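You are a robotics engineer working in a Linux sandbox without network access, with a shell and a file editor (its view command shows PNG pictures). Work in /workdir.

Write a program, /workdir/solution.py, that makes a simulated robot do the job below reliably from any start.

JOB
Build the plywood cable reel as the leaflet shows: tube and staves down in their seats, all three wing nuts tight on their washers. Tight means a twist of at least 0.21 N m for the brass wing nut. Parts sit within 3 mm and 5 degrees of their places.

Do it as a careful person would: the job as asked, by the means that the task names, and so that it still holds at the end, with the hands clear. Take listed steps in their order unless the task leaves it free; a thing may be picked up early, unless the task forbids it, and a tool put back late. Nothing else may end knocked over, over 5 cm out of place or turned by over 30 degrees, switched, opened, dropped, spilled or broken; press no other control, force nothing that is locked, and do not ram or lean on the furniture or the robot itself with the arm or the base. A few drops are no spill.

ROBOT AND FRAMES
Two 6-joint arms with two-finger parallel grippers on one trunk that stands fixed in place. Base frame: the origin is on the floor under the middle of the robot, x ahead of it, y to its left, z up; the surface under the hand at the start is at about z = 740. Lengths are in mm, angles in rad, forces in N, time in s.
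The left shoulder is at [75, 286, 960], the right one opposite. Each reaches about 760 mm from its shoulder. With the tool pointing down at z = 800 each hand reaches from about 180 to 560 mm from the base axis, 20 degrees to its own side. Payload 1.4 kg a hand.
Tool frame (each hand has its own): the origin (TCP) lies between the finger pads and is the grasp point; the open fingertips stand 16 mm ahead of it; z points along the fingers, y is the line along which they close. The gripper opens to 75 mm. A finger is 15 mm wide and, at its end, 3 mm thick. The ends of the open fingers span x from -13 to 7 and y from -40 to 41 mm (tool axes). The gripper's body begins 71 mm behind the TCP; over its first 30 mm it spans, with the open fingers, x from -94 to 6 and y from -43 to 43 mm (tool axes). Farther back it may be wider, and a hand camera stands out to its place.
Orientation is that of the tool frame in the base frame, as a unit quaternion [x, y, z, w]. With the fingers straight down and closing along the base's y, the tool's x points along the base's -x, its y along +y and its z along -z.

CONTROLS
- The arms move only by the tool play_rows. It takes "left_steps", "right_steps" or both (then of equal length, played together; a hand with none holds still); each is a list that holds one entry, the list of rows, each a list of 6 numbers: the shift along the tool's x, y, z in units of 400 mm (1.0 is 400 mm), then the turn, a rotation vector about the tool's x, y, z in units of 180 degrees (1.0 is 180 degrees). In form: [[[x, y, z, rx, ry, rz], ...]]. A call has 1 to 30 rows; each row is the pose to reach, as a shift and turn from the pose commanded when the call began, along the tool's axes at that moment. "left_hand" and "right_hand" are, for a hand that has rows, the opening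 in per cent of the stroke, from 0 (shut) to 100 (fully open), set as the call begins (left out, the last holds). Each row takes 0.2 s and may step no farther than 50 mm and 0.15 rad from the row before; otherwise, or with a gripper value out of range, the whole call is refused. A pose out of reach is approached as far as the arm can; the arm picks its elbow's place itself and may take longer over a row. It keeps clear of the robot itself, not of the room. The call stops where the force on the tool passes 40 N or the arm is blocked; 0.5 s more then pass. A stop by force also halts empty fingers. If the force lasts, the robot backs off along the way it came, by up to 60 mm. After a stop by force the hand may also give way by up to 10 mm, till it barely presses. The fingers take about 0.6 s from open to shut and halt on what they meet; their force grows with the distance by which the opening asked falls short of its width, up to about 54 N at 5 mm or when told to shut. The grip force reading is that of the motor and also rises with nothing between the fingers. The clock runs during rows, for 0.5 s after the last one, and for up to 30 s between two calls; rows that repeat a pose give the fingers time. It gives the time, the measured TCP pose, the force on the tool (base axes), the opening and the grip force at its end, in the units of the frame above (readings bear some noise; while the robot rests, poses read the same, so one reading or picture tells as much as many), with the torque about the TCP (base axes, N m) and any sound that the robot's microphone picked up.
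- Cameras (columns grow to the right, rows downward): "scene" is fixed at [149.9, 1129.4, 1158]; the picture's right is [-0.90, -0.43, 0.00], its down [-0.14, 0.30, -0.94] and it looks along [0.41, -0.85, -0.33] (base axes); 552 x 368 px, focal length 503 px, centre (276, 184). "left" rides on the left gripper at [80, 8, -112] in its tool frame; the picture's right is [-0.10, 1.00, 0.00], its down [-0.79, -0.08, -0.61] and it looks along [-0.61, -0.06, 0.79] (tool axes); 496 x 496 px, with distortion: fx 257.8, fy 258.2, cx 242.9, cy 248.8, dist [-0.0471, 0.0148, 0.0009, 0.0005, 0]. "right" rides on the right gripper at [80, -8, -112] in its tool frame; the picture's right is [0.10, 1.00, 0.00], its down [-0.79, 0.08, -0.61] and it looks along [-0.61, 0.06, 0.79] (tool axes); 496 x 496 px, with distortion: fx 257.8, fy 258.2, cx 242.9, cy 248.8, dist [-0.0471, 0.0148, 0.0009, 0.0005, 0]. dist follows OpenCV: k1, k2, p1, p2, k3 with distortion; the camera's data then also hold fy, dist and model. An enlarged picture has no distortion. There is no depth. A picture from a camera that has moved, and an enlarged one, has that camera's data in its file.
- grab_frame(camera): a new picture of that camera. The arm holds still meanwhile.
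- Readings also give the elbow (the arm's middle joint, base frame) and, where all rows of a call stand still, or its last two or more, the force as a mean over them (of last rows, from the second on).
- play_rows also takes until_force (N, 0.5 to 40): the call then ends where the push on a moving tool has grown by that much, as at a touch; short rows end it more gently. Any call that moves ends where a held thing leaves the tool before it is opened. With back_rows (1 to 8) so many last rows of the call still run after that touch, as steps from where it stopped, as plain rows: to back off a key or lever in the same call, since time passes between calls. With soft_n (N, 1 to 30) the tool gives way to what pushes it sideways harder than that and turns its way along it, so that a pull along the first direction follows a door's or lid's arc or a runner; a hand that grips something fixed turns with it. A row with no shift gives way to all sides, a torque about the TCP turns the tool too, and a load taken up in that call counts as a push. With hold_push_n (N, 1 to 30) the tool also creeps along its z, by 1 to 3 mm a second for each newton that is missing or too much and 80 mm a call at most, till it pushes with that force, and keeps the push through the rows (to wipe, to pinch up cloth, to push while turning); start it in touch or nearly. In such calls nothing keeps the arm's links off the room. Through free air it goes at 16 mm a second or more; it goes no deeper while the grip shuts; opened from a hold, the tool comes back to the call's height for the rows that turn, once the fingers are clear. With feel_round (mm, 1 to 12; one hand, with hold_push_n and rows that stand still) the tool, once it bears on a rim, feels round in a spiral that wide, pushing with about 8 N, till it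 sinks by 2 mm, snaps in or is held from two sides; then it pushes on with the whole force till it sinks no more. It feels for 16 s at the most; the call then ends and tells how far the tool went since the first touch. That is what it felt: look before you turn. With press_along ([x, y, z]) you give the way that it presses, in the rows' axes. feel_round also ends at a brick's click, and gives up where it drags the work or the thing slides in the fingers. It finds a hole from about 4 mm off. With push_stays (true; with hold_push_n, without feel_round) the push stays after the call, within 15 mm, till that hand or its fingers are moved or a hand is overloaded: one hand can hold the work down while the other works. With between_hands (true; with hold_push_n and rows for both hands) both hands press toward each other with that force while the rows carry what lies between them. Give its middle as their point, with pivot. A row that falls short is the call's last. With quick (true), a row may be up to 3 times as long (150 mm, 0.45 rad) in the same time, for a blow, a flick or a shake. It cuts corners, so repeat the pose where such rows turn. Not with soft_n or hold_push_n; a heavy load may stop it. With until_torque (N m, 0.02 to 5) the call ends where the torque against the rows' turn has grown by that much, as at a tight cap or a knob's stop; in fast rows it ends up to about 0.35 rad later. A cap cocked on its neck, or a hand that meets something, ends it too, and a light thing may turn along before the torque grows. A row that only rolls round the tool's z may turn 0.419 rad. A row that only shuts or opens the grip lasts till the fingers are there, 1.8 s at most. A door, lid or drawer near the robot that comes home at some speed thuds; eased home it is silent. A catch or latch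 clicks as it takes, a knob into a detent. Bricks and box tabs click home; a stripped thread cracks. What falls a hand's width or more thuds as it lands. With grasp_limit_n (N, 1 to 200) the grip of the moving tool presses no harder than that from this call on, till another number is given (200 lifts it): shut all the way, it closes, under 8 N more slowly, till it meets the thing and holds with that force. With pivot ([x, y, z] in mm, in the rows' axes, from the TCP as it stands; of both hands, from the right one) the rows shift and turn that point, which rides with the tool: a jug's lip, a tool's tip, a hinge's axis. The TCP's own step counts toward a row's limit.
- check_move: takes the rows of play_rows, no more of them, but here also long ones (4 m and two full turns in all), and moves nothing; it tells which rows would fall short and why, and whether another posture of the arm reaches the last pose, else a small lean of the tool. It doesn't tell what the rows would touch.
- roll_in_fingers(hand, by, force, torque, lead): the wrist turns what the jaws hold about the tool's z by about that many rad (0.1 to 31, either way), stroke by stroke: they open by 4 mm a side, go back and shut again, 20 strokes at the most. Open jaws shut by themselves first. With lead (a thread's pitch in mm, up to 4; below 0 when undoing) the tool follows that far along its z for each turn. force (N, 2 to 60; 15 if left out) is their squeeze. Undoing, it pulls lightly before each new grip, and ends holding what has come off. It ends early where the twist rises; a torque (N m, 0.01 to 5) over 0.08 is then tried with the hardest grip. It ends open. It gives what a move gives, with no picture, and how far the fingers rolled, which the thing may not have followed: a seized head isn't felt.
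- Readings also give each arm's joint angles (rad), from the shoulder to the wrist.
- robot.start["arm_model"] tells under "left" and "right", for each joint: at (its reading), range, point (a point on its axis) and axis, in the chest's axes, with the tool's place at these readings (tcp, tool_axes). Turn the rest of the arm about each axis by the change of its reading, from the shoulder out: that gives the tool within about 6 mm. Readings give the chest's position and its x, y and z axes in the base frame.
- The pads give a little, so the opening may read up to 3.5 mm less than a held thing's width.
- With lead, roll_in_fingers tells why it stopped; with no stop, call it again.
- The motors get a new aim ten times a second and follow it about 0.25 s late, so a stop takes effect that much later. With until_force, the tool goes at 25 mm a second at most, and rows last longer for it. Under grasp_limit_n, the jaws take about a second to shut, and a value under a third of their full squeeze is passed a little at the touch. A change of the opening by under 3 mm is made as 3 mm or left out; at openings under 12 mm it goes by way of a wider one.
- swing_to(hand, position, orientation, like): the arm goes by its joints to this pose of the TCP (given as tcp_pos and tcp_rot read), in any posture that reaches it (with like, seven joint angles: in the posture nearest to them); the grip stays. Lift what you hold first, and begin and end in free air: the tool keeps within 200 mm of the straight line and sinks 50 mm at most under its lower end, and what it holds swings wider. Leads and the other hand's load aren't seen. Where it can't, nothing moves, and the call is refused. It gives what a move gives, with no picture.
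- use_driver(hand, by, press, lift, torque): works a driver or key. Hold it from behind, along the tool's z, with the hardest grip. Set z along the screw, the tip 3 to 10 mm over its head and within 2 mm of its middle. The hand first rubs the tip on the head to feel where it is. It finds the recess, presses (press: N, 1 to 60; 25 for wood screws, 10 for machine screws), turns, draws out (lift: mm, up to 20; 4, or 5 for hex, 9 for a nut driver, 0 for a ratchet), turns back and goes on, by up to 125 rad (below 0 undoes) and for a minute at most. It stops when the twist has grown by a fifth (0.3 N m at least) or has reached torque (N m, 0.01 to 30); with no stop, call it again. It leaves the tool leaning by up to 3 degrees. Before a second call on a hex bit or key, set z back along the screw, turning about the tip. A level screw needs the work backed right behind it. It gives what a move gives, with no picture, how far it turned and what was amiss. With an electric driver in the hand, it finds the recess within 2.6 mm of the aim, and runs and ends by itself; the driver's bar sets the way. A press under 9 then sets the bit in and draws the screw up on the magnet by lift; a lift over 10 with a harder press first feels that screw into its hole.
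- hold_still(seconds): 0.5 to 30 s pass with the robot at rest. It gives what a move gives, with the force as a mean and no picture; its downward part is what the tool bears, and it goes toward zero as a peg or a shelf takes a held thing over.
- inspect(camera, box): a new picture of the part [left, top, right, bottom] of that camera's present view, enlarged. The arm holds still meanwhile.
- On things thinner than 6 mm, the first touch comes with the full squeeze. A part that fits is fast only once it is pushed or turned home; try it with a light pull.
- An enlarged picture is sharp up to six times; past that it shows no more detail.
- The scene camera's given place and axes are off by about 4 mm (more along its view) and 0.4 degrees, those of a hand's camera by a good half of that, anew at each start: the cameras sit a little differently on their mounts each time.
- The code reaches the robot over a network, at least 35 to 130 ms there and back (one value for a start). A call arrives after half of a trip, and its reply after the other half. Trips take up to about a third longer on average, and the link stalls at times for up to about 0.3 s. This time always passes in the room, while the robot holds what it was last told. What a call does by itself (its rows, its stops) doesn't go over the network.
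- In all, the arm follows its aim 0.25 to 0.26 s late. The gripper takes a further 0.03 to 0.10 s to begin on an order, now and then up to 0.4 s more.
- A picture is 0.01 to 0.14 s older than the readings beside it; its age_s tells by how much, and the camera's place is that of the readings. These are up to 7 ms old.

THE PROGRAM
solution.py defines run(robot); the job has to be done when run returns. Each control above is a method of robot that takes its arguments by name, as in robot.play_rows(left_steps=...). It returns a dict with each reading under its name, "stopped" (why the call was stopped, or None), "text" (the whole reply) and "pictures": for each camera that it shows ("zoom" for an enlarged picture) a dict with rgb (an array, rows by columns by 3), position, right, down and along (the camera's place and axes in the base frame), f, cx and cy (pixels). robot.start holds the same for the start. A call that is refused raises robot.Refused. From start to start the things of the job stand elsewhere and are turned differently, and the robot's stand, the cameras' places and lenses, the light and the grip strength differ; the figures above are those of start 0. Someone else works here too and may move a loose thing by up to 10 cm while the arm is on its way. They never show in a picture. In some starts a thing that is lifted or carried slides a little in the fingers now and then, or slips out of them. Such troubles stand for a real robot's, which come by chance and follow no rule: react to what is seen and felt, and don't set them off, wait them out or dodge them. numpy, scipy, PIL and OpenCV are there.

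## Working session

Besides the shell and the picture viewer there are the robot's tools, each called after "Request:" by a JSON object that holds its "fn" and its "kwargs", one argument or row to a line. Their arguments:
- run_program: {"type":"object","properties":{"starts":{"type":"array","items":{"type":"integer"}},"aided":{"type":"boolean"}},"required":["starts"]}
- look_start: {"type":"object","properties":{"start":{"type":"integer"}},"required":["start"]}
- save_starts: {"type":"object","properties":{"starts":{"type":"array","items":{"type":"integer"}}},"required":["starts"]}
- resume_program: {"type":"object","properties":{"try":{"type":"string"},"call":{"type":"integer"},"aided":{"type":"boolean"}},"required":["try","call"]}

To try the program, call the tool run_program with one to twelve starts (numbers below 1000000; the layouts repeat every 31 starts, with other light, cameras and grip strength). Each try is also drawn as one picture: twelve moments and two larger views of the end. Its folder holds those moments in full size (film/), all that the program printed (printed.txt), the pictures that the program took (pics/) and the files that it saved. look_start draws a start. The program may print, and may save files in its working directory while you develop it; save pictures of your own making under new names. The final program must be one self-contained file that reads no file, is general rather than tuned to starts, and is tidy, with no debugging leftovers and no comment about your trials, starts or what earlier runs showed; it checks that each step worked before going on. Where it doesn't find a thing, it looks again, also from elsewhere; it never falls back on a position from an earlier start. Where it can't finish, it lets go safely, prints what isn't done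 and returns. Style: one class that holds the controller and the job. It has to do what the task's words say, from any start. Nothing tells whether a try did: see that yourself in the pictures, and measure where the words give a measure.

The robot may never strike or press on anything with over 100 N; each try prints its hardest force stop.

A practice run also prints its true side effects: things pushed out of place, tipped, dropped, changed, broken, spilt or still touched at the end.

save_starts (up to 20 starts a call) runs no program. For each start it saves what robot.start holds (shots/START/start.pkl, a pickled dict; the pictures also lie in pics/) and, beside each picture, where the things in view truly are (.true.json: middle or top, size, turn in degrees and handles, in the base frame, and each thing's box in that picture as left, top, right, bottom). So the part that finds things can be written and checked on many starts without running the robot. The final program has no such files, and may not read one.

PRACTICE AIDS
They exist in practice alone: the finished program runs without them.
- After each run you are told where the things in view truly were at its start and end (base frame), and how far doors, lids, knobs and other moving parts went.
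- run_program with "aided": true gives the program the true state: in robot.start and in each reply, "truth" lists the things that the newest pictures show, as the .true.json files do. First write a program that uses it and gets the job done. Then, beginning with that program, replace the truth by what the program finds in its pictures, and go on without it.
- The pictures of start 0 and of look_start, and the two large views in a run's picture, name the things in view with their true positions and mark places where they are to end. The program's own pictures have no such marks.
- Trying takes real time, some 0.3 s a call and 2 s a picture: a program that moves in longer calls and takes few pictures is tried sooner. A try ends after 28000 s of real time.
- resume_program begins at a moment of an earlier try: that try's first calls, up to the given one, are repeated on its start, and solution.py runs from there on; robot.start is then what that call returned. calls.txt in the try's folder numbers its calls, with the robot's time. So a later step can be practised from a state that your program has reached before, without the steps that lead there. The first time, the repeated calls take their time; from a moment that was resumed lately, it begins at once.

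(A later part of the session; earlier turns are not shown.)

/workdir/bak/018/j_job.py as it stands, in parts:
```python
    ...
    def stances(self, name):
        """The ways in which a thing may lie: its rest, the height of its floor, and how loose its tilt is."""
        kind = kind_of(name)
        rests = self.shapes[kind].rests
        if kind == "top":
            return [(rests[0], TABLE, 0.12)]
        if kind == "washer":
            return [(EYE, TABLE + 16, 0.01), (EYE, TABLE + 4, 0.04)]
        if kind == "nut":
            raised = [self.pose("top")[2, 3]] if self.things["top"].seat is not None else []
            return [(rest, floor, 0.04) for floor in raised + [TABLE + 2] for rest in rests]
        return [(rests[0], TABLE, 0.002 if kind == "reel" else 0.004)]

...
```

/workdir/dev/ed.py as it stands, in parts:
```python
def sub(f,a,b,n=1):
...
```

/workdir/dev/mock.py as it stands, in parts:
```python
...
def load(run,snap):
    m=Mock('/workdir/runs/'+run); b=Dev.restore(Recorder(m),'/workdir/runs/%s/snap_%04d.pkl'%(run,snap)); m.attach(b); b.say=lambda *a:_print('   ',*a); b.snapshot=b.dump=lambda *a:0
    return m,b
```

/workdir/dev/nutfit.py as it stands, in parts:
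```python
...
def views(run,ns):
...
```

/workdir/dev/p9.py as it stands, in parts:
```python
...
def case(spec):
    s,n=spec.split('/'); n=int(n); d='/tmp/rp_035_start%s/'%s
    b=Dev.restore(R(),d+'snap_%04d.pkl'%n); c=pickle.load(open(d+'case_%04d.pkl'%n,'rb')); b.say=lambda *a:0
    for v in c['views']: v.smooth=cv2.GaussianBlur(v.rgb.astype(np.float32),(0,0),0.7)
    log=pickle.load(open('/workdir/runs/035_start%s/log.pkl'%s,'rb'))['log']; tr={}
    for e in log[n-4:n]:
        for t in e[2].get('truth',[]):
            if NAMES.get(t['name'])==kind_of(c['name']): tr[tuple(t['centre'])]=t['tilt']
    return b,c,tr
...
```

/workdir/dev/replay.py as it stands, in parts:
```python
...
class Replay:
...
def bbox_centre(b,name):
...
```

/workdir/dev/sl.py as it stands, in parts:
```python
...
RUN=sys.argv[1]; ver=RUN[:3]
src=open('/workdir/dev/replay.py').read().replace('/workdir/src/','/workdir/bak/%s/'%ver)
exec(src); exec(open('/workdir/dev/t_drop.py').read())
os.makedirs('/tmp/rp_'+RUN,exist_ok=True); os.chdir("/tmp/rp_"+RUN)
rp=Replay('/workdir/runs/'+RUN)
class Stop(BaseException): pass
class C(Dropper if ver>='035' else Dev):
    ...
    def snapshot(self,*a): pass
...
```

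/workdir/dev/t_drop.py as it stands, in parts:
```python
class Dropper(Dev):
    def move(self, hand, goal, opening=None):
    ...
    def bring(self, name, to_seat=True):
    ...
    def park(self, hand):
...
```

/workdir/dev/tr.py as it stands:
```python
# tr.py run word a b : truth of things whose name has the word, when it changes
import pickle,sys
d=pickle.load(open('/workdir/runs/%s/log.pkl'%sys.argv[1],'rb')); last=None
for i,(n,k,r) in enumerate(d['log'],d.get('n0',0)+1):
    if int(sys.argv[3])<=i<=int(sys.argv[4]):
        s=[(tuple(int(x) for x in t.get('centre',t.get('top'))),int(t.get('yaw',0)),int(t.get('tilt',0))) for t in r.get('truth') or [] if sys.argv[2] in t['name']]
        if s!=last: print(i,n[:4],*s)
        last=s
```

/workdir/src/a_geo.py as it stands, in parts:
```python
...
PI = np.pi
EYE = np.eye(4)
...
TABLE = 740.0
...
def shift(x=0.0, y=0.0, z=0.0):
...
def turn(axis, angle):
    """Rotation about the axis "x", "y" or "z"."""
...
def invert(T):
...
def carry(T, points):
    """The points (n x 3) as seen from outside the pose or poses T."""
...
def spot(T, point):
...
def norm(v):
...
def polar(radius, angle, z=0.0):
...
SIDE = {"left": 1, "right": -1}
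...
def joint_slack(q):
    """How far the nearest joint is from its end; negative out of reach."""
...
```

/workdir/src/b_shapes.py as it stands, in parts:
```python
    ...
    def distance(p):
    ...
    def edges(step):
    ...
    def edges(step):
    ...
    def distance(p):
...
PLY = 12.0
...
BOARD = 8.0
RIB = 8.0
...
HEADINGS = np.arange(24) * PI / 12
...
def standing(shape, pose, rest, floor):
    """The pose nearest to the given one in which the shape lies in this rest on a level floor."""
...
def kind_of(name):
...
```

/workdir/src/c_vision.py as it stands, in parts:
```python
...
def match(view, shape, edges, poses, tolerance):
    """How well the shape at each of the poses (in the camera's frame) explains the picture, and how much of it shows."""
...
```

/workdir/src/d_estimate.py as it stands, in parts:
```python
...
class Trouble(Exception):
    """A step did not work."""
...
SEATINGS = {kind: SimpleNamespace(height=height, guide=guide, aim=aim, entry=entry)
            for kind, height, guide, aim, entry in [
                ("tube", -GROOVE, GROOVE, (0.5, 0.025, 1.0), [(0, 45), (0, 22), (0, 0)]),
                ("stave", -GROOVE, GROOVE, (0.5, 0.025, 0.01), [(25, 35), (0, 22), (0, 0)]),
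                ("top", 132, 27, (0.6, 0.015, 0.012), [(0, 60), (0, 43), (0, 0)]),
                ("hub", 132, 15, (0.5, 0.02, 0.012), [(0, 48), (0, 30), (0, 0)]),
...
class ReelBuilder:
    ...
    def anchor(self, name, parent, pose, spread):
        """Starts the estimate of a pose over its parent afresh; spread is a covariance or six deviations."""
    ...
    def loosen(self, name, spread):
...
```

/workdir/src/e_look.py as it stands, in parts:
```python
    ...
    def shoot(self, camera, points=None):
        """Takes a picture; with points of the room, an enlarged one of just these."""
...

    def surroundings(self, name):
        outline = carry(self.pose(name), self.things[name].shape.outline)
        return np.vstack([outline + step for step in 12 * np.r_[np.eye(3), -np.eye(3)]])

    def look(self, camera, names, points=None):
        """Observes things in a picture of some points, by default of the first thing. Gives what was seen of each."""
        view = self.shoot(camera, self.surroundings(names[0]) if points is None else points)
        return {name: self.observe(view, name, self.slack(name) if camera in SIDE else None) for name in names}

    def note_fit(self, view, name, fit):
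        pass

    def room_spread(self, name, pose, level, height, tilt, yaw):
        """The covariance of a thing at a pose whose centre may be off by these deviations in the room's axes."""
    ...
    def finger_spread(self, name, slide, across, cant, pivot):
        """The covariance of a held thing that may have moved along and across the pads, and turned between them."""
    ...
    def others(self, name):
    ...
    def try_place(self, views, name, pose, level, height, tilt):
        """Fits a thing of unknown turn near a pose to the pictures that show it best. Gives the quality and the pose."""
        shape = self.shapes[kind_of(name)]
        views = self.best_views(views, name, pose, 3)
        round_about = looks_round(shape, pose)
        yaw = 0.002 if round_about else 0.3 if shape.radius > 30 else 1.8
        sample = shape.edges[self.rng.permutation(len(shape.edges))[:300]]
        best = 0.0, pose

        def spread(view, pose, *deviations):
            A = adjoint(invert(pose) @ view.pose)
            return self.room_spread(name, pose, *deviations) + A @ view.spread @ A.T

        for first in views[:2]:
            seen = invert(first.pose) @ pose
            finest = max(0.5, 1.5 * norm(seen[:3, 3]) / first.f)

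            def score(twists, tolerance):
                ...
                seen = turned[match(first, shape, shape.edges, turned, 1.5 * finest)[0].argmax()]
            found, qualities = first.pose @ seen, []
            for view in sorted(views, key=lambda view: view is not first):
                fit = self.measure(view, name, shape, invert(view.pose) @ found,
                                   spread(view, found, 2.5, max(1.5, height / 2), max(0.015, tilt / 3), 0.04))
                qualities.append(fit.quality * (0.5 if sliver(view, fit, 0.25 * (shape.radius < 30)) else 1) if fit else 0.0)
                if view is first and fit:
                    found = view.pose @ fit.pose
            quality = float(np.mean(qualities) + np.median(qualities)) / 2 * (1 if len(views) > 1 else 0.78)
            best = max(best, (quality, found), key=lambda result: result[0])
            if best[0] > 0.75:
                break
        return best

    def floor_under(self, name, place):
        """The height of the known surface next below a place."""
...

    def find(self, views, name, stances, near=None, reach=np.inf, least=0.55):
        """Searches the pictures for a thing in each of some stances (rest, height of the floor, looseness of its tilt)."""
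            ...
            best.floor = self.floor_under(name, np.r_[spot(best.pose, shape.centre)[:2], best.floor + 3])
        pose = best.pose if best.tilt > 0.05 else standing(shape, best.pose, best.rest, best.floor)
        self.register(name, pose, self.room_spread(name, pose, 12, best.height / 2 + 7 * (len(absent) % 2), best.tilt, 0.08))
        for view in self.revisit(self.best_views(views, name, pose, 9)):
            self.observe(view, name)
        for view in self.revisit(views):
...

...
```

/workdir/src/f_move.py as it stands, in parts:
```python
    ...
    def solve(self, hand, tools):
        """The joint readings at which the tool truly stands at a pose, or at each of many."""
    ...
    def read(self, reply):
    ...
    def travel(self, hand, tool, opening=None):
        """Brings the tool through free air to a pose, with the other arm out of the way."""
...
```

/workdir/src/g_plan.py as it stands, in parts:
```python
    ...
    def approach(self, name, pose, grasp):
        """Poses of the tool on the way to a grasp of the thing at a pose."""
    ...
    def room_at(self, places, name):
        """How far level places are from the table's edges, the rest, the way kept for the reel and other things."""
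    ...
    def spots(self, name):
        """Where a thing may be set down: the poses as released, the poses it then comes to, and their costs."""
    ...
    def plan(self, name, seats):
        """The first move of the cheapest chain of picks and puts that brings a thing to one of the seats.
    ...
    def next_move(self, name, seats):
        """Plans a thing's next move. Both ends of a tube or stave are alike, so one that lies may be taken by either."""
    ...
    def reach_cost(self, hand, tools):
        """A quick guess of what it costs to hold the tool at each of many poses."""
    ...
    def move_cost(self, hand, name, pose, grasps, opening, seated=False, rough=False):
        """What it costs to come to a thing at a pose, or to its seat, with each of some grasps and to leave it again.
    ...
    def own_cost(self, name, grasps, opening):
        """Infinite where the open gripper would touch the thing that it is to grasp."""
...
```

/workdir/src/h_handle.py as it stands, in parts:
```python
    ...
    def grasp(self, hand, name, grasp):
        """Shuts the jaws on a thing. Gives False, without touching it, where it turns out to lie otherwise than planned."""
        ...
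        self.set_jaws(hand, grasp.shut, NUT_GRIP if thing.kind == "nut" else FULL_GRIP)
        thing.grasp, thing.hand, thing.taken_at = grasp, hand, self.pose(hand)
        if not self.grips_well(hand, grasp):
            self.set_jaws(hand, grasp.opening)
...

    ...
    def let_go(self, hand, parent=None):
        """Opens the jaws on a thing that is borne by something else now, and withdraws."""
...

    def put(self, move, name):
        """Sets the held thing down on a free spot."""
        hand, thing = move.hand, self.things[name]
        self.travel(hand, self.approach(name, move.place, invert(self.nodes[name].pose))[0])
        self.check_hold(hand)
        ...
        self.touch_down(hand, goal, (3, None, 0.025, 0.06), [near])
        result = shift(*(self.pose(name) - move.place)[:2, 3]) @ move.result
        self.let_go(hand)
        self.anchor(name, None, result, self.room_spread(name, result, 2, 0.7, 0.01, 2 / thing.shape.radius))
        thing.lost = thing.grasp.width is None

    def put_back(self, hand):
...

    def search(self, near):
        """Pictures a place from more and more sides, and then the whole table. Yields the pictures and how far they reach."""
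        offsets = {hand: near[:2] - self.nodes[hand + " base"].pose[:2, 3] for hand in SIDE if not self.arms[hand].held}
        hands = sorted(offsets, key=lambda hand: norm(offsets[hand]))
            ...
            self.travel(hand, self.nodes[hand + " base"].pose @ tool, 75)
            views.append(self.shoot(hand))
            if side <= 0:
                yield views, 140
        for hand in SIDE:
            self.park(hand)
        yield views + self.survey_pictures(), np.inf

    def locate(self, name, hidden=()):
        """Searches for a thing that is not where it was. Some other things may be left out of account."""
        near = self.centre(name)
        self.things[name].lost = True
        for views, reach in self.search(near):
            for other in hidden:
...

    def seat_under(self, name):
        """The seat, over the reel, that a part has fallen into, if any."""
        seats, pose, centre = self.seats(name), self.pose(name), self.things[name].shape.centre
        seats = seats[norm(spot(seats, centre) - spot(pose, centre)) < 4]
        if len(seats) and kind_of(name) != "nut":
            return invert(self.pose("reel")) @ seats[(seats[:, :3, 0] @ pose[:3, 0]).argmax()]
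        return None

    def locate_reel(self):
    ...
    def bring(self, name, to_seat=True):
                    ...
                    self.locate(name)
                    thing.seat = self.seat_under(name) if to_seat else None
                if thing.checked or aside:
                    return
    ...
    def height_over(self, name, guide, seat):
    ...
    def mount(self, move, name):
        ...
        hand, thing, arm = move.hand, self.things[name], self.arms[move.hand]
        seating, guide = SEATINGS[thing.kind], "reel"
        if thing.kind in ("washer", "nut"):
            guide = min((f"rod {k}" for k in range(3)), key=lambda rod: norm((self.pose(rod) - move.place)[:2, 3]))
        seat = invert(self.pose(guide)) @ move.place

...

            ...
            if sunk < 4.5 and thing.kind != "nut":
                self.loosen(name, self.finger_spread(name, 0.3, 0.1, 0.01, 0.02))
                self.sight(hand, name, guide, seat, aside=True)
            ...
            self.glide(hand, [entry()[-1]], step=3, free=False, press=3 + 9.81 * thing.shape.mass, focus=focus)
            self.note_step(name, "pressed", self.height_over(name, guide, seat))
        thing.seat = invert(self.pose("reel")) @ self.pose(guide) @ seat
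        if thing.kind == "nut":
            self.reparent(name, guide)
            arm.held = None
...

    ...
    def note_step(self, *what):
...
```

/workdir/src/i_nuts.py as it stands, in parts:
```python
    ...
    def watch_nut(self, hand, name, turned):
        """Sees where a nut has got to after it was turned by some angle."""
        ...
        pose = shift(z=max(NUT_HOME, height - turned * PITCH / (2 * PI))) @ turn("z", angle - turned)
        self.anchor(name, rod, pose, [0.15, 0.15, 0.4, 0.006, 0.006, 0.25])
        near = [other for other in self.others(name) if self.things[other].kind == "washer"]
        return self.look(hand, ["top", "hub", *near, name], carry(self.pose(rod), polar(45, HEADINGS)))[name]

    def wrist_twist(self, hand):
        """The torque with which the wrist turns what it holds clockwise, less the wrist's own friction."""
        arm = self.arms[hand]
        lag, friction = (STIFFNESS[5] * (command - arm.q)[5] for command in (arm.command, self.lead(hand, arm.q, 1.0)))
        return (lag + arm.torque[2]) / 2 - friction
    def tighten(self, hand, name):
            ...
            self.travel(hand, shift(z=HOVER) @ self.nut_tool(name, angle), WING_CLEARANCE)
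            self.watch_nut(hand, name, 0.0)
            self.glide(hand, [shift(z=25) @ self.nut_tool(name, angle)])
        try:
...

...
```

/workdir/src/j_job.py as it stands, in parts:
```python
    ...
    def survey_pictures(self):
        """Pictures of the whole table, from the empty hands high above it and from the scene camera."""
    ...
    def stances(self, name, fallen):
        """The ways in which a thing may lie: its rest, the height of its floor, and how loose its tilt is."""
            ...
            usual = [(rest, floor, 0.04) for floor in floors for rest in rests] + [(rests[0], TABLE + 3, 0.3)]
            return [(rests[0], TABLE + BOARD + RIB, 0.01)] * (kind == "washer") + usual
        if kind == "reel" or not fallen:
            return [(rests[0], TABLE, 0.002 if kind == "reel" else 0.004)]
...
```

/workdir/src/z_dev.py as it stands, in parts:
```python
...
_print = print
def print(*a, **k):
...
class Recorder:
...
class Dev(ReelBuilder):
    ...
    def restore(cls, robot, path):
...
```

```bash
cd /workdir; cat > /tmp/e1.py <<'EOF'
exec(open('/workdir/dev/ed.py').read())
# A
sub('e_look.py','''        view = self.shoot(camera, self.surroundings(names[0]) if points is None else points)
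        return {name''','''        view = self.shoot(camera, self.surroundings(names[0]) if points is None else points)
        for name in names:
            if self.nodes[name].parent == camera and kind_of(name) in ("tube", "stave"):
                self.follow_slide(view, name)
        return {name''')
sub('e_look.py','''    def surroundings(self, name):''','''    def follow_slide(self, view, name):
        """Notes how far a long thing has slid down in the fingers, which only its ends show."""
        shape, pose, drops = self.things[name].shape, self.pose(name), np.arange(-3, 30.0)
        ends = shape.edges[np.abs(shape.edges[:, 1] @ pose[2, :3]) < 0.5]
        scores, shares = match(view, shape, ends, invert(view.pose) @ shift(z=-drops) @ pose, 1.0)
        best = scores.argmax()
        if scores[best] > scores[np.abs(drops) < 3].max() + 0.2 and shares[best] > 0.1:
            print(f"the {name} has slid in the fingers")
            self.nodes[name].pose = invert(self.pose(view.camera)) @ shift(z=-drops[best]) @ pose
            self.loosen(name, self.room_spread(name, pose, 1, 1.5, 0.02, 0.02))

    def surroundings(self, name):''')
sub('h_handle.py','self.loosen(name, self.finger_spread(name, 0.3, 0.1, 0.01, 0.02))','self.loosen(name, self.finger_spread(name, max(0.3, -sunk / 2), 0.1, 0.01, 0.02))')
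# B
sub('e_look.py','''    def find(self, views, name, stances''','''    def rested(self, name, pose):
        """The pose raised or lowered a little, so that the thing just rests on the table or on what is known to be there."""
        poses = shift(z=np.arange(-8, 8.1, 0.5)) @ pose
        points = carry(poses, self.shapes[kind_of(name)].outline)
        gaps = [self.things[other].shape.distance(carry(invert(self.pose(other)), points)) for other in self.others(name)]
        free = np.min([points[..., 2] - TABLE, *gaps], (0, 2)) > -0.5
        return poses[free.argmax()] if free.any() and not free[0] else pose

    def find(self, views, name, stances''')
sub('e_look.py','''        pose = best.pose if best.tilt > 0.05 else standing(shape, best.pose, best.rest, best.floor)
''','''        pose = best.pose if best.tilt > 0.05 else standing(shape, best.pose, best.rest, best.floor)
        if best.tilt > 0.05 and kind_of(name) in ("tube", "stave", "hub"):
            pose, best.height = self.rested(name, pose), 2.5
''')
sub('e_look.py','''            quality = float(np.mean(qualities) + np.median(qualities)) / 2 * (1 if len(views) > 1 else 0.78)
''','''            quality = float(np.mean(qualities) + np.median(qualities)) / 2 * trust
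''')
sub('e_look.py','''        best = 0.0, pose

        def spread''','''        trust = 1.0 if any(norm((view.pose - views[0].pose)[:3, 3]) > 20 for view in views) else 0.78
        best = 0.0, pose

        def spread''')
# C
sub('j_job.py','''            return [(rests[0], TABLE + BOARD + RIB, 0.01)] * (kind == "washer") + usual
''','''            if kind == "washer":
                return [(rests[0], TABLE + BOARD + RIB, 0.01)] + usual
            return usual + [(rests[0], deck + 10, 0.08)] * (deck > TABLE + PLY)
''')
sub('h_handle.py','''    def seat_under(self, name):
        """The seat, over the reel, that a part has fallen into, if any."""
        seats, pose, centre = self.seats(name), self.pose(name), self.things[name].shape.centre
        seats = seats[norm(spot(seats, centre) - spot(pose, centre)) < 4]
        if len(seats) and kind_of(name) != "nut":
            return invert(self.pose("reel")) @ seats[(seats[:, :3, 0] @ pose[:3, 0]).argmax()]
        return None
''','''    def adopt_seat(self, name):
        """Notes the seat that a part has fallen into, if any; a nut may have fallen onto its rod."""
        thing, seats, pose = self.things[name], self.seats(name), self.pose(name)
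        misses = (spot(seats, thing.shape.centre) - self.centre(name)) * [1, 1, 0.25 if thing.kind == "nut" else 1]
        seats = seats[(norm(misses) < 5) & (abs(pose[2, 2]) > 0.9)]
        if len(seats):
            seat = seats[(seats[:, :3, 0] @ pose[:3, 0]).argmax()]
            thing.seat = invert(self.pose("reel")) @ seat
            thing.hand = min(SIDE, key=lambda hand: norm((seat - self.nodes[hand + " base"].pose)[:2, 3]))
            if thing.kind == "nut":
                rod = self.nearest_rod(seat)
                self.anchor(name, rod, invert(self.pose(rod)) @ shift(z=6) @ seat, [0.3, 0.3, 2.5, 0.015, 0.015, 0.3])

    def nearest_rod(self, pose):
        return min((f"rod {k}" for k in range(3)), key=lambda rod: norm((self.pose(rod) - pose)[:2, 3]))
''')
sub('h_handle.py','''                    thing.seat = self.seat_under(name) if to_seat else None
''','''                    if to_seat:
                        self.adopt_seat(name)
''')
sub('h_handle.py','''        seating, guide = SEATINGS[thing.kind], "reel"
        if thing.kind in ("washer", "nut"):
            guide = min((f"rod {k}" for k in range(3)), key=lambda rod: norm((self.pose(rod) - move.place)[:2, 3]))
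''','''        seating, guide = SEATINGS[thing.kind], self.nearest_rod(move.place) if thing.kind in ("washer", "nut") else "reel"
''')
sub('i_nuts.py','''            self.watch_nut(hand, name, 0.0)
            self.glide''','''            self.look_at_nut(hand, name)
            self.glide''')
sub('i_nuts.py','''        self.anchor(name, rod, pose, [0.15, 0.15, 0.4, 0.006, 0.006, 0.25])
        near = [other for other in self.others(name) if self.things[other].kind == "washer"]
        return self.look(hand, ["top", "hub", *near, name], carry(self.pose(rod), polar(45, HEADINGS)))[name]
''','''        self.anchor(name, rod, pose, [0.15, 0.15, 0.4, 0.006, 0.006, 0.25])
        return self.look_at_nut(hand, name)

    def look_at_nut(self, hand, name):
        washers = [other for other in self.others(name) if kind_of(other) == "washer"]
        points = carry(self.pose(self.nodes[name].parent), polar(45, HEADINGS))
        return self.look(hand, ["top", "hub", *washers, name], points)[name]
''')
# D
sub('h_handle.py','''    def search(self, near):
        """Pictures a place from more and more sides, and then the whole table. Yields the pictures and how far they reach."""
''','''    def search(self, name):
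        """Pictures a thing's last place from more and more sides, then the whole table. Yields the pictures and their reach."""
        near = self.centre(name)
        close_by = np.r_[near[:2], self.floor_under(name, near)] + polar(75, HEADINGS)
''')
sub('h_handle.py','''            views.append(self.shoot(hand))
            if side <= 0:
                yield views, 140
        for hand in SIDE:
            self.park(hand)
        yield views + self.survey_pictures(), np.inf
''','''            views.append(self.shoot(hand))
            if self.things[name].shape.radius < 30:
                views.append(self.shoot(hand, close_by))
            if side <= 0:
                yield views, 140
        for hand in SIDE:
            self.park(hand)
        yield views + self.survey_pictures(), np.inf
''')
sub('h_handle.py','for views, reach in self.search(near):','for views, reach in self.search(name):')
sub('h_handle.py','''        thing.grasp, thing.hand, thing.taken_at = grasp, hand, self.pose(hand)
''','''        thing.grasp, thing.hand, thing.taken_at, thing.taken_from = grasp, hand, self.pose(hand), self.pose(name)
''')
sub('h_handle.py','''        self.let_go(hand)
        self.anchor(name, None, result, self.room_spread(name, result, 2, 0.7, 0.01, 2 / thing.shape.radius))
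        thing.lost = thing.grasp.width is None
''','''        self.leave(hand, result, 2)
''')
sub('h_handle.py','''        self.let_go(hand)
        thing.lost = True

    def search''','''        self.leave(hand, thing.taken_from, 4)

    def search''')
sub('h_handle.py','''    def put(self, move, name):''','''    def leave(self, hand, pose, doubt):
        """Lets go of a thing that should come to rest at a pose; out of a rough grasp it may fall any way."""
        name = self.arms[hand].held
        thing = self.things[name]
        self.let_go(hand)
        self.anchor(name, None, pose, self.room_spread(name, pose, doubt, 0.7, 0.01, doubt / thing.shape.radius))
        thing.lost = thing.grasp.width is None

    def put(self, move, name):''')
sub('h_handle.py','''        hand, thing = move.hand, self.things[name]
        self.travel(hand, self.approach(name, move.place''','''        hand = move.hand
        self.travel(hand, self.approach(name, move.place''')
sub('h_handle.py','''        result = shift(*(self.pose(name) - move.place)[:2, 3]) @ move.result
        self.leave(hand, result, 2)''','''        self.leave(hand, shift(*(self.pose(name) - move.place)[:2, 3]) @ move.result, 2)''')
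# E
sub('h_handle.py','''            self.note_step(name, "pressed", self.height_over(name, guide, seat))
''','''            self.note_step(name, "pressed", self.height_over(name, guide, seat))
            if thing.kind in ("tube", "stave") and self.height_over(name, guide, seat) > 2.7:
                raise Trouble(f"the {name} sticks above its seat")
''')
EOF
python3 /tmp/e1.py; cat dev/ed.py; grep -n "^def box" -B3 -A25 src/b_shapes.py | head -60; grep -n "def make_shape" -A45 src/b_shapes.py
```

```text
def sub(f,a,b,n=1):
    f='/workdir/src/'+f if not f.startswith(('/','src','dev')) else f
    s=open(f).read(); assert s.count(a)>=1,(f,a); assert n==0 or s.count(a)==n,(f,a,s.count(a)); open(f,'w').write(s.replace(a,b))
64-                           parts=[corners])
65-
66-
67:def box(xs, ys, zs):
68-    return block([(x, y, z) for x in xs for y in ys for z in zs])
69-
70-
71-def line(start, end, normal_a, normal_b, step):
72-    count = max(1, round(norm(end - start) / step))
73-    return [(start + (end - start) * (i + 0.5) / count, unit(end - start), normal_a, normal_b) for i in range(count)]
74-
75-
76-def make_shape(solids, step, grasps, colour=None, period=2 * PI, mass=0.0, tilts=(0,)):
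77-    """Joins solids into the model of a thing, with its true edges and some points inside it.
78-
79-    It looks the same after a turn by the period (0: by any angle), and can rest on a floor at each of the tilts (degrees).
80-    """
81-    def distance(p):
82-        result = solids[0].distance(p)
83-        for solid in solids[1:]:
84-            result = np.maximum(result, -solid.distance(p)) if solid.cut else np.minimum(result, solid.distance(p))
85-        return result
86-
87-    edges = np.vstack([solid.edges(step) for solid in solids])
88-    place, _, a, b = edges.transpose(1, 0, 2)
89-    edges = edges[(distance(place + 0.5 * a) > 0.2) & (distance(place + 0.5 * b) > 0.2)
90-                  & (distance(place - 0.5 * (a + b)) < 0)]
91-    place, _, a, b = edges.transpose(1, 0, 2)
92-    depths = np.arange(0.5, 30, 0.5)[:, None, None]
76:def make_shape(solids, step, grasps, colour=None, period=2 * PI, mass=0.0, tilts=(0,)):
77-    """Joins solids into the model of a thing, with its true edges and some points inside it.
78-
79-    It looks the same after a turn by the period (0: by any angle), and can rest on a floor at each of the tilts (degrees).
80-    """
81-    def distance(p):
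82-        result = solids[0].distance(p)
83-        for solid in solids[1:]:
84-            result = np.maximum(result, -solid.distance(p)) if solid.cut else np.minimum(result, solid.distance(p))
85-        return result
86-
87-    edges = np.vstack([solid.edges(step) for solid in solids])
88-    place, _, a, b = edges.transpose(1, 0, 2)
89-    edges = edges[(distance(place + 0.5 * a) > 0.2) & (distance(place + 0.5 * b) > 0.2)
90-                  & (distance(place - 0.5 * (a + b)) < 0)]
91-    place, _, a, b = edges.transpose(1, 0, 2)
92-    depths = np.arange(0.5, 30, 0.5)[:, None, None]
93-    widths = [np.cumprod(distance(place - 0.3 * own - depths * other) < 0, 0).sum(0) * 0.5 for own, other in ((a, b), (b, a))]
94-    edges = np.concatenate([edges, np.c_[widths[0], widths[1], np.zeros(len(edges))][:, None]], 1)
95-    low, high = place.min(0), place.max(0)
96-    samples = np.random.default_rng(0).uniform(low - 16, high + 16, (60000, 3))
97-    depth = distance(samples)
98-    inside, around = samples[depth < 0], samples[(depth > 7) & (depth < 16)]
99-    centre = inside.mean(0)
100-    rests = [shift(*-spot(attitude, centre)[:2], -carry(attitude, place)[:, 2].min()) @ attitude
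101-             for attitude in turn("y", np.radians(tilts))]
102-    return SimpleNamespace(distance=distance, edges=edges, low=low, high=high, inside=inside[:60], around=around[:200],
103-                           parts=[part for solid in solids if not solid.cut for part in solid.parts],
104-                           centre=centre, radius=norm(place - centre).max(), outline=thin(place, 1.5 * step),
105-                           grasps=grasps, colour=colour, period=period, mass=mass, rests=rests)
106-
107-
108-def thin(points, spacing):
109-    return points[np.unique(np.floor(points / spacing), axis=0, return_index=True)[1]]
110-
111-
112-# ---------------------------------------------------------------- the parts
113-
114-PLY = 12.0
115-GROOVE = 6.0
116-ROD_TOP = 147.0
117-HUB_PLATE = 2.0
118-BOARD = 8.0
119-RIB = 8.0
120-FINGERTIP = 16.0
121-HEADINGS = np.arange(24) * PI / 12
```

```bash
cd /workdir; sed -i 's/ & (abs(pose\[2, 2\]) > 0.9)\]/ \& (pose[2, 2] > 0.9)]/' src/h_handle.py; grep -n "pose\[2, 2\] > 0.9)" src/h_handle.py; ls runs/036_start8 | grep snap | tr '\n' ' '; ls runs/036_start11 | grep snap | tr '\n' ' '; sed -n 140,166p runs/036_start8/steps.txt | cut -c1-110; cut -c1-120 runs/036_start11/steps.txt | head -30; python3 dev/tr.py 036_start8 nut 700 1700 | cut -c1-150 | tail -32
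```

```text
173:        seats = seats[(norm(misses) < 5) & (pose[2, 2] > 0.9)]
snap_0021.pkl snap_0031.pkl snap_0074.pkl snap_0150.pkl snap_0195.pkl snap_0232.pkl snap_0253.pkl snap_0309.pkl snap_0349.pkl snap_0395.pkl snap_0491.pkl snap_0813.pkl snap_1435.pkl snap_1521.pkl snap_1666.pkl snap_0021.pkl snap_0033.pkl snap_0055.pkl snap_0067.pkl [680 1026s] plan nut 0 l226/9
[692 1037s] nut 0 lowered -7.58
[699 1041s] nut 0 lowered -7.68
[710 1050s] nut 0 lowered -7.69
[721 1058s] nut 0 lowered -7.75
[739 1072s] nut 0 lowered -7.68
!! the nut 0 doesn't go in
[740 1074s] RECOVER
[750 1091s] find nut 0 0.46 [405.  84. 890.] 0
[753 1099s] find nut 0 0.38 [404.  84. 891.] 3
[773 1119s] find nut 0 0.56 [396. 215. 894.] 2
[773 1119s] plan nut 0 l0/26
[779 1143s] nut 0 regrasp [ 2.37  2.38 22.6 ]
!! the jaws missed the nut 0
[784 1148s] RECOVER
!! no way to move the nut 0
[786 1151s] RECOVER
[790 1159s] find nut 0 0.09 [348. 305. 890.] 114
[793 1167s] find nut 0 0.27 [406.  86. 890.] 2
[813 1188s] find nut 0 0.42 [406.  84. 889.] 1
!! the nut 0 is nowhere to be seen
[813 1188s] RECOVER
[813 1188s] END nut 0 
!! the nut 0 could not be brought to its place
[813 1188s] plan nut 1 r2/22 l1/5
[823 1214s] plan nut 1 r226/18 l1/5
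[830 1229s] plan nut 1 l1/5
[21 16s] survey nut 2:0.67
[33 52s] stationed [440. 292. 747.]
[33 52s] plan tube l236/11
[40 66s] plan tube l528/12 l62/0
[41 69s] DROP tube [627. 203. 910.]
!!    TEXT 42 heard: thud
!! test drop
[43 72s] RECOVER
[47 76s] find tube 0.9 [654. 105. 751.] 89
!! no way to move the tube
[47 76s] RECOVER
[51 84s] find tube 0.96 [654. 106. 750.] 88
!! no way to move the tube
[51 84s] RECOVER
[55 90s] find tube 0.9 [651. 108. 752.] 89
!! no way to move the tube
[55 90s] RECOVER
[55 90s] END tube 
!! the tube could not be brought to its place
[59 98s] find tube 0.93 [655. 106. 749.] 89
!! no way to move the tube
[59 98s] RECOVER
[63 105s] find tube 0.91 [652. 108. 753.] 89
!! no way to move the tube
[63 105s] RECOVER
[67 111s] find tube 0.94 [654. 106. 750.] 89
!! no way to move the tube
[67 111s] RECOVER
[67 111s] END tube 
!! the tube could not be brought to its place
1264 play ((398, 216, 903), -120, 0) ((395, 218, 914), -119, 1) ((412, 101, 893), 81, 0)
1270 play ((398, 216, 903), -120, 0) ((395, 218, 914), -119, 1) ((413, 101, 893), 81, 0)
1281 play ((399, 216, 903), -120, 0) ((395, 218, 914), -119, 1) ((413, 101, 893), 81, 0)
1282 play ((399, 216, 903), -120, 0) ((395, 218, 914), -119, 0) ((413, 101, 893), 81, 0)
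1289 play ((399, 216, 903), -120, 0) ((396, 218, 914), -118, 0) ((413, 101, 893), 81, 0)
1290 play ((399, 216, 903), -119, 0) ((396, 218, 914), -118, 0) ((413, 101, 893), 81, 0)
1291 play ((399, 216, 903), -119, 0) ((396, 218, 914), -118, 1) ((413, 101, 893), 81, 0)
1292 play ((399, 216, 903), -119, 0) ((396, 218, 914), -119, 0) ((413, 101, 893), 81, 0)
1293 play ((399, 216, 903), -119, 0) ((396, 218, 914), -119, 1) ((413, 101, 893), 81, 0)
1308 play ((399, 216, 903), -119, 0) ((396, 218, 916), -119, 1) ((413, 101, 893), 81, 0)
1311 play ((399, 216, 903), -119, 0) ((396, 217, 916), -119, 1) ((413, 101, 893), 81, 0)
1318 play ((399, 216, 903), -119, 0) ((396, 217, 915), -119, 1) ((413, 101, 893), 81, 0)
1320 play ((399, 216, 903), -119, 0) ((396, 217, 914), -119, 1) ((413, 101, 893), 81, 0)
1324 play ((399, 216, 903), -119, 0) ((396, 217, 914), -119, 0) ((413, 101, 893), 81, 0)
1329 play ((399, 216, 903), -119, 0) ((396, 217, 914), -119, 1) ((413, 101, 893), 81, 0)
1330 play ((399, 216, 903), -119, 0) ((396, 218, 916), -119, 1) ((413, 101, 893), 81, 0)
1333 play ((399, 216, 903), -119, 0) ((396, 217, 916), -119, 1) ((413, 101, 893), 81, 0)
1335 play ((399, 216, 903), -119, 0) ((396, 217, 915), -119, 1) ((413, 101, 893), 81, 0)
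1344 play ((399, 216, 903), -119, 0) ((396, 217, 914), -119, 1) ((413, 101, 893), 81, 0)
1350 play ((399, 216, 903), -119, 0) ((396, 217, 914), -118, 1) ((413, 101, 893), 81, 0)
1363 play ((399, 216, 903), -119, 0) ((396, 218, 914), -118, 1) ((413, 101, 893), 81, 0)
1365 play ((399, 216, 903), -119, 0) ((396, 218, 914), -117, 1) ((413, 101, 893), 81, 0)
1366 play ((399, 216, 903), -119, 0) ((396, 218, 914), -118, 2) ((413, 101, 893), 81, 0)
1368 play ((399, 216, 903), -119, 0) ((396, 218, 914), -117, 2) ((413, 101, 893), 81, 0)
1371 play ((399, 216, 903), -119, 0) ((396, 218, 914), -118, 1) ((413, 101, 893), 81, 0)
1373 play ((399, 216, 903), -119, 0) ((396, 218, 914), -118, 2) ((413, 101, 893), 81, 0)
1374 play ((399, 216, 903), -119, 0) ((397, 218, 918), -118, 1) ((413, 101, 893), 81, 0)
1375 play ((399, 216, 903), -119, 0) ((400, 216, 941), -118, 1) ((413, 101, 893), 81, 0)
1376 play ((399, 216, 903), -119, 0) ((512, 252, 943), -134, 4) ((413, 101, 893), 81, 0)
1377 play ((399, 216, 903), -119, 0) ((507, 252, 894), -134, 4) ((413, 101, 893), 81, 0)
1378 play ((399, 216, 903), -119, 0) ((508, 252, 893), -134, 3) ((413, 101, 893), 81, 0)
1379 play ((399, 216, 903), -119, 0) ((508, 252, 893), -134, 0) ((413, 101, 893), 81, 0)
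```

```bash
cd /workdir; cat > dev/cases2.py <<'EOF'
# cases2.py run snap name : replays one bring() from a snapshot with the frozen code and pickles state + views at every search
import sys
RUN,SN,NAME=sys.argv[1],int(sys.argv[2]),sys.argv[3]
src=open('/workdir/dev/replay.py').read().replace('/workdir/src/','/workdir/bak/%s/'%RUN[:3])
exec(src); exec(open('/workdir/dev/t_drop.py').read())
os.makedirs('/tmp/rp_'+RUN,exist_ok=True); os.chdir('/tmp/rp_'+RUN)
rp=Replay('/workdir/runs/'+RUN); rp.i=SN; rp.k=sum(len(e[2].get('pictures',{})) for e in rp.log[:SN])
class C(Dropper):
    def dump(self): pass
    def find(self,views,name,stances,near=None,reach=np.inf,least=0.55):
        self.snapshot()
        vs=[SimpleNamespace(**{**vars(v),'chamfer':None,'colours':None,'smooth':None}) for v in views]
        pickle.dump(dict(views=vs,name=name,near=near,reach=reach,least=least),open('case_%04d.pkl'%self.robot.n,'wb'))
        return super().find(views,name,stances,near,reach,least)
b=C.restore(Recorder(rp),'/workdir/runs/%s/snap_%04d.pkl'%(RUN,SN))
try: b.bring(NAME)
except Trouble as t: _print(t)
EOF
sed -n 108,140p runs/036_start8/steps.txt | cut -c1-110
(timeout 550 python3 dev/cases2.py 036_start8 491 "nut 0" > /tmp/c1.txt 2>&1 &) ; timeout 300 python3 dev/cases2.py 036_start11 33 tube 2>&1 | tail -3; timeout 250 python3 dev/cases2.py 036_start8 1435 "nut 2" 2>&1 | tail -2; ls /tmp/rp_036_start*/case*
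```

```text
[487 752s] washer 0 pressed -0.14
[491 755s] washer 0 seated True [-0.56 -0.25 -0.15  0.04 -0.02  0.01] -0.14
[491 755s] END washer 0 done
[491 755s] plan nut 0 r12/49 r2/21 l1/5
[500 777s] plan nut 0 r226/43 r2/21 l1/5
[501 782s] DROP nut 0 [ 358. -237.  799.]
!! test drop
[503 784s] RECOVER
[507 789s] find nut 0 0.83 [ 361. -235.  744.] 111
[507 789s] plan nut 0 r2/21 l1/5
[515 802s] plan nut 0 r226/18 l1/5
[521 816s] plan nut 0 l1/5
[535 840s] plan nut 0 l226/1
[536 846s] DROP nut 0 [393. 216. 935.]
!! test drop
[538 847s] RECOVER
[542 853s] find nut 0 0.1 [374. 317. 889.] 113
[545 861s] find nut 0 0.0
[565 881s] find nut 0 0.82 [ 483. -180.  745.] 114
[565 881s] plan nut 0 r5/36 r2/21 l1/5
[575 899s] plan nut 0 r226/31 r2/21 l1/5
[581 912s] plan nut 0 r2/21 l1/5
[590 930s] plan nut 0 r226/17 l1/5
[596 944s] plan nut 0 l1/5
[610 968s] plan nut 0 l226/1
[620 978s] nut 0 lowered -7.86
[627 983s] nut 0 lowered -7.7
[639 992s] nut 0 lowered -7.76
[656 1005s] nut 0 lowered -7.46
[678 1024s] nut 0 lowered -7.75
!! the nut 0 doesn't go in
[679 1025s] RECOVER
[680 1026s] plan nut 0 l226/9
no way to move the tube
no way to move the tube
the tube could not be brought to its place
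              ~~~~~~~~~~~~~~~~~~~~~~~~~~~~~~~~~~~~~~~~~~~~~~~~^^^^^^^^
KeyError: 'right'
/tmp/rp_036_start11/case_0047.pkl
/tmp/rp_036_start11/case_0051.pkl
/tmp/rp_036_start11/case_0055.pkl
/tmp/rp_036_start8/case_1442.pkl
/tmp/rp_036_start8/case_1445.pkl
/tmp/rp_036_start8/case_1465.pkl
```

```bash
cd /workdir; sleep 120; cat /tmp/c1.txt | tail -3; ls /tmp/rp_036_start8/case*; sed -i "s/d='\/tmp\/rp_035_start%s\/'%s/d='\/tmp\/rp_036_start%s\/'%s/; s/runs\/035_start/runs\/036_start/" dev/p9.py
cat > /tmp/t1.py <<'EOF'
import sys; sys.argv=['x']
exec(open('/workdir/dev/p9.py').read())
for spec in ['11/47','11/51','11/55']:
    b,c,tr=case(spec); name=c['name']
    ok=b.find(c['views'],name,b.stances(name,True),c['near'],c['reach'],c['least'])
    p=bbox_centre(b,name); print(spec,ok,p.round(1),round(np.degrees(np.arccos(b.pose(name)[2,2])),1),tr)
    try: m=b.next_move(name,b.seats(name)); print(b.chain)
    except Trouble as t: print(t)
EOF
timeout 400 python3 /tmp/t1.py
```

```text
    r = getattr(self.real, name)(**k)
  File "<string>", line 17, in call
AssertionError: ('play_rows', 'grab_frame', 496)
/tmp/rp_036_start8/case_1442.pkl
/tmp/rp_036_start8/case_1445.pkl
/tmp/rp_036_start8/case_1465.pkl
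11/47 True [650.  107.5 756.3] 89.5 {(650.0, 106.0, 756.0): 90}
no way to move the tube
11/51 True [650.4 107.9 756.1] 89.5 {(650.0, 106.0, 756.0): 90}
no way to move the tube
11/55 True [650.1 108.6 755.1] 89.5 {(650.0, 106.0, 756.0): 90}
no way to move the tube
```

```bash
cd /workdir; grep -n "^def tube_shape" -A16 src/b_shapes.py; grep -n "^def pinch" -A22 src/b_shapes.py; cat > /tmp/t1.py <<'EOF'
import sys; sys.argv=['x']
exec(open('/workdir/dev/p9.py').read())
for spec in ['11/47']:
    b,c,tr=case(spec); name=c['name']
    ok=b.find(c['views'],name,b.stances(name,True),c['near'],c['reach'],c['least'])
    P=b.pose(name); print(P.round(2)); print({n:b.centre(n).round().tolist() for n in b.others(name) if norm(b.centre(n)-b.centre(name))<260})
    gs=b.things[name].shape.grasps
    for flip in (0,1):
      Q=P@(shift(z=136)@turn('x',PI) if flip else EYE)
      idx=[i for i,g in enumerate(gs) if not g.floor or Q[2,:3]@g.up>0.97]
      poses=np.array([gs[i].pose for i in idx]); rc=b.reach_cost('left',Q@poses); ok=np.isfinite(rc)
      print(flip,len(idx),ok.sum())
      for i in np.array(idx)[ok]:
        g=gs[i]; tools=np.stack(b.approach(name,Q,g.pose[None]),1); q=b.solve('left',tools)[0]
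        sl=joint_slack(q)
        if sl.min()>0:
            gp=b.gaps('left',q,g.opening,[name]).min(1)
            if gp.min()>-8: print(i,g.final,sl.round(2),gp.argmin(),gp.min().round(1),b.own_cost(name,g.pose[None],g.opening))
EOF
timeout 400 python3 /tmp/t1.py | head -50
```

```text
194:def tube_shape():
195-    grasps = [pinch(120 * UP, heading, lean, 32, 20, abs(lean - 0.2) + 6 * max(-lean, 0)) for heading in HEADINGS
196-              for lean in (-0.5, -0.25, 0, 0.25, 0.5, 0.75, 1.0, 1.2, 1.4, 1.57)]
197-    grasps += [pinch(polar(depth, heading, 68), heading, PI / 2 + lean, 32, spare, cost, by_tips=True, final=False)
198-               for depth, spare, cost in ((6, 14, 2.0), (3, 11, 10.0)) for heading in HEADINGS
199-               for lean in (-0.6, -0.3, 0, 0.3, 0.6, 0.85)]
200-    return make_shape([ring(12.6, 16, 0, 136)], 4.0, grasps, STEEL, 0, 0.06, (0, 90))
201-
202-
203-def hub_shape():
204-    solids = [ring(0, 62, 0, HUB_PLATE), ring(0, 17, HUB_PLATE, 16), ring(0, 13.3, 0, 16, cut="through")]
205-    solids += [ring(0, 3.5, 0, HUB_PLATE, at, cut="through") for at in ROD_PLACES]
206-    grasps = [pinch(HUB_PLATE * UP, heading, lean, 34, 16, abs(lean - 0.2), floor=True) for heading in HEADINGS
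207-              for lean in (-0.4, -0.2, 0, 0.2, 0.4, 0.6, 0.75, 0.85)]
208-    grasps += [pinch(polar(-3, heading, 7), heading, 0.95, 34, 16, 4.0, by_tips=True) for heading in HEADINGS]
209-    return make_shape(solids, 4.0, grasps, BLUE, 2 * PI / 3, 0.1)
210-
129:def pinch(point, heading, lean, width, spare, cost=0.0, by_tips=False, floor=False, rest=EYE, final=True):
130-    """A grasp in a thing's frame, given for one of its rests. The point is the TCP, or by_tips the fingertips.
131-
132-    With floor the fingertips stand on a surface there. Without a width, the thing turns as it likes in the jaws. The jaws
133-    come wider by spare; where that is negative, they hold by spreading in a hole.
134-    """
135-    pose = pointing(point, heading, lean)
136-    if by_tips or floor:
137-        x = 5 * np.sin(1.6 * lean)
138-        pose = shift(z=6 * abs(np.sin(lean)) - x * np.sin(lean)) @ pose @ shift(-x, 0, -FINGERTIP)
139-    return SimpleNamespace(pose=invert(rest) @ pose, up=rest[2, :3], width=width, opening=(width or 0) + spare, cost=cost,
140-                           shut=width + 12 if spare < 0 else 0, floor=floor, final=final, held=invert(pose) @ rest)
141-
142-
143-def drive_holes():
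144-    return [ring(0, 12.65, -PLY, 0, at, cut="through") for at in polar(105.0, THIRDS)]
145-
146-
147-def reel_shape():
148-    """The bottom flange with its rods; the origin is the middle of its upper face."""
149-    solids = [ring(0, 134, -PLY, 0), *drive_holes(), ring(62.85, 75.05, -GROOVE, 0, cut="blind"),
150-              ring(0, 17.2, -GROOVE, 0, cut="blind"), ring(0, 13.3, -PLY, -GROOVE, cut="through")]
151-    solids += [ring(0, 2.8, 0, ROD_TOP - 22, at) for at in ROD_PLACES]
[[ -0.04   1.     0.05 646.46]
 [ -0.01   0.05  -1.   175.45]
 [ -1.    -0.04   0.01 755.8 ]
 [  0.     0.     0.     1.  ]]
{'hub': [614.0, -24.0, 742.0], 'washer 0': [449.0, 28.0, 757.0], 'washer 1': [449.0, -16.0, 757.0], 'washer 2': [450.0, 72.0, 757.0], 'board': [415.0, 28.0, 744.0], 'ribs': [449.0, 29.0, 748.0], 'nut 2': [579.0, 101.0, 745.0]}
0 528 56
251 False [0.24 0.21 0.18] 3 -1.5 [0.]
255 False [0.62 0.58 0.53] 3 -1.9 [0.]
256 False [0.74 0.75 0.72] 3 -4.1 [0.]
257 False [0.69 0.71 0.73] 3 -6.5 [0.]
260 False [0.78 0.71 0.65] 3 -5.4 [0.]
261 False [0.78 0.78 0.78] 3 -6.2 [0.]
395 False [0.24 0.22 0.19] 3 1.9 [0.]
399 False [0.63 0.59 0.55] 3 1.6 [0.]
400 False [0.74 0.75 0.73] 3 -0.7 [0.]
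401 False [0.69 0.71 0.73] 3 -3.1 [0.]
404 False [0.79 0.72 0.67] 3 -2.1 [0.]
405 False [0.78 0.78 0.78] 3 -3.0 [0.]
406 False [0.7  0.71 0.72] 3 -4.8 [0.]
407 False [0.65 0.67 0.68] 3 -6.8 [0.]
410 False [0.81 0.8  0.79] 3 -5.6 [0.]
411 False [0.71 0.71 0.7 ] 19 -7.2 [0.]
412 False [0.64 0.65 0.65] 3 -7.6 [0.]
1 528 89
237 True [0.14 0.11 0.06] 3 -6.7 [0.]
367 False [0.35 0.34 0.34] 3 -7.4 [0.]
368 False [0.24 0.25 0.25] 3 -5.5 [0.]
369 False [0.08 0.1  0.11] 3 -6.3 [0.]
373 False [0.32 0.32 0.32] 3 -3.2 [0.]
374 False [0.22 0.23 0.23] 3 -0.9 [0.]
375 False [0.07 0.09 0.1 ] 3 -1.9 [0.]
506 False [0.29 0.3  0.31] 3 -5.7 [0.]
507 False [0.14 0.16 0.17] 3 -6.3 [0.]
511 False [0.35 0.34 0.34] 3 -4.1 [0.]
512 False [0.24 0.25 0.25] 3 -2.2 [0.]
513 False [0.08 0.1  0.11] 3 -3.0 [0.]
517 False [0.32 0.32 0.32] 3 0.2 [0.]
518 False [0.22 0.22 0.23] 3 2.5 [0.]
519 False [0.07 0.09 0.09] 3 1.5 [0.]
```

```bash
cd /workdir; cat > /tmp/t1.py <<'EOF'
import sys; sys.argv=['x']
exec(open('/workdir/dev/p9.py').read())
for spec in ['11/47']:
    b,c,tr=case(spec); name=c['name']
    ok=b.find(c['views'],name,b.stances(name,True),c['near'],c['reach'],c['least'])
    gs=b.things[name].shape.grasps; Q=b.pose(name)
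    for i in (395,399,400):
        g=gs[i]; print(i,g.opening,b.move_cost('left',name,Q[None],g.pose[None],g.opening))
        puts,gets,fees=b.spots(name)
        cs=np.array([b.move_cost(h,name,puts,np.tile(g.pose,(len(puts),1,1)),g.opening) for h in ['left']])
        print(len(puts),np.isfinite(cs).sum(),cs.min(), 'upright', np.isfinite(cs[0][puts[:,2,2]>.9]).sum())
    n=[0]; mc=b.move_cost
    def cnt(*a,**k): n[0]+=1; return mc(*a,**k)
    b.move_cost=cnt
    t0=time.time(); print(b.plan(name,b.seats(name)) is None,n,time.time()-t0)
    print(b.things[name].failed)
EOF
timeout 400 python3 /tmp/t1.py | head -50
```

```text
395 43 [6.39]
144 0 inf upright 0
399 43 [2.14]
168 0 inf upright 0
400 43 [3.44]
144 0 inf upright 0
True [87] 1.0991573333740234
[]
```

```bash
cd /workdir; cat > /tmp/t1.py <<'EOF'
import sys; sys.argv=['x']
exec(open('/workdir/dev/p9.py').read())
for spec in ['11/47']:
    b,c,tr=case(spec); name=c['name']
    ok=b.find(c['views'],name,b.stances(name,True),c['near'],c['reach'],c['least'])
    print({n:b.centre(n).round().tolist()[:2] for n in b.others(name)})
    puts,gets,fees=b.spots(name); print(puts[::24,:2,3].round().tolist())
    X,Y=np.meshgrid(np.arange(700,200,-20.),np.arange(700,-520,-20.),indexing='ij')
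    r=b.room_at(np.stack([X,Y,X*0+TABLE],-1),name)
    for x,row in zip(X[:,0],r): print(int(x),''.join('#' if v<=0 else '.' if v<30 else '+' if v<60 else 'o' if v<84 else 'O' for v in row))
EOF
timeout 400 python3 /tmp/t1.py | head -50
```

```text
{'reel': [440.0, 292.0], 'top': [520.0, 681.0], 'stave 0': [392.0, -228.0], 'stave 1': [529.0, -236.0], 'stave 2': [727.0, -208.0], 'hub': [614.0, -24.0], 'washer 0': [449.0, 28.0], 'washer 1': [449.0, -16.0], 'washer 2': [450.0, 72.0], 'board': [415.0, 28.0], 'ribs': [449.0, 29.0], 'nut 0': [362.0, -88.0], 'nut 1': [312.0, 23.0], 'nut 2': [579.0, 101.0], 'rod 0': [411.0, 333.0], 'rod 1': [418.0, 250.0], 'rod 2': [486.0, 297.0]}
[[578.0, -406.0], [526.0, -401.0], [431.0, -387.0], [574.0, -355.0], [570.0, -460.0], [383.0, -398.0]]
700 +++++oooooOOOOOOOOOOOOOOOOOooooo+++...+++++......+++oOOOOOOOO
680 ...+++++++oooOOOOOOOOOOOOOOOOOoo+.......+++++++++++oOOOOOOOOO
660 ......++++++ooOOOOOOOOOOOOOoooo++..####..+oo+++++ooOOOOOOOOOO
640 ####.......+++oOOooooooooOoo++++..######.++oooooooOOOOOOOOOOO
620 #########...++ooo+++++++ooo++..+..######.++ooooooOOOOOOOOOOOO
600 ###########..+o++++...++++o+......######.++++++++ooOOOOOOOOOO
580 ########.....++++........+++..#...#####..++++..+++ooOOOOOOOOO
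560 ########....+++...######..+++...+..###..+++......++ooOOOOOOOo
540 #########.++++..#########..+++++++.....++++.####..++oOOOOOooo
520 #########.++++..##########..+++++++++++++++...###..+ooOOOoo++
500 ########..+++..############.+..........+oo++...##..++oOOOo++.
480 ########.++++.#############............+o+++++.....++oOOo++..
460 #######..++++.#############....######..+oo+...++..+++oOOo++.#
440 #######...+++.##############...######..+oo+.....++++oOOOo++.#
420 #########.+++.#############....######..++++..##...+++oOOo++.#
400 #####.....+++.#############....######....+++.####..++oOOo++..
380 .........++o+..############.+..######.....++..####.++oOOo++.#
360 ...+++++++oo++.###########..+..######..##.+++.......+oooo++.#
340 +++++oooo+++++..#########..++.............+o+++..++++oooo++.#
320 ..+++++++++++++...######...++.....#......++++++++++++++++++.#
300 .....................................+++.............+......#
280 #####...#############################...###########....######
260 #####################################.#######################
240 #############################################################
220 ########################################...###############...
```

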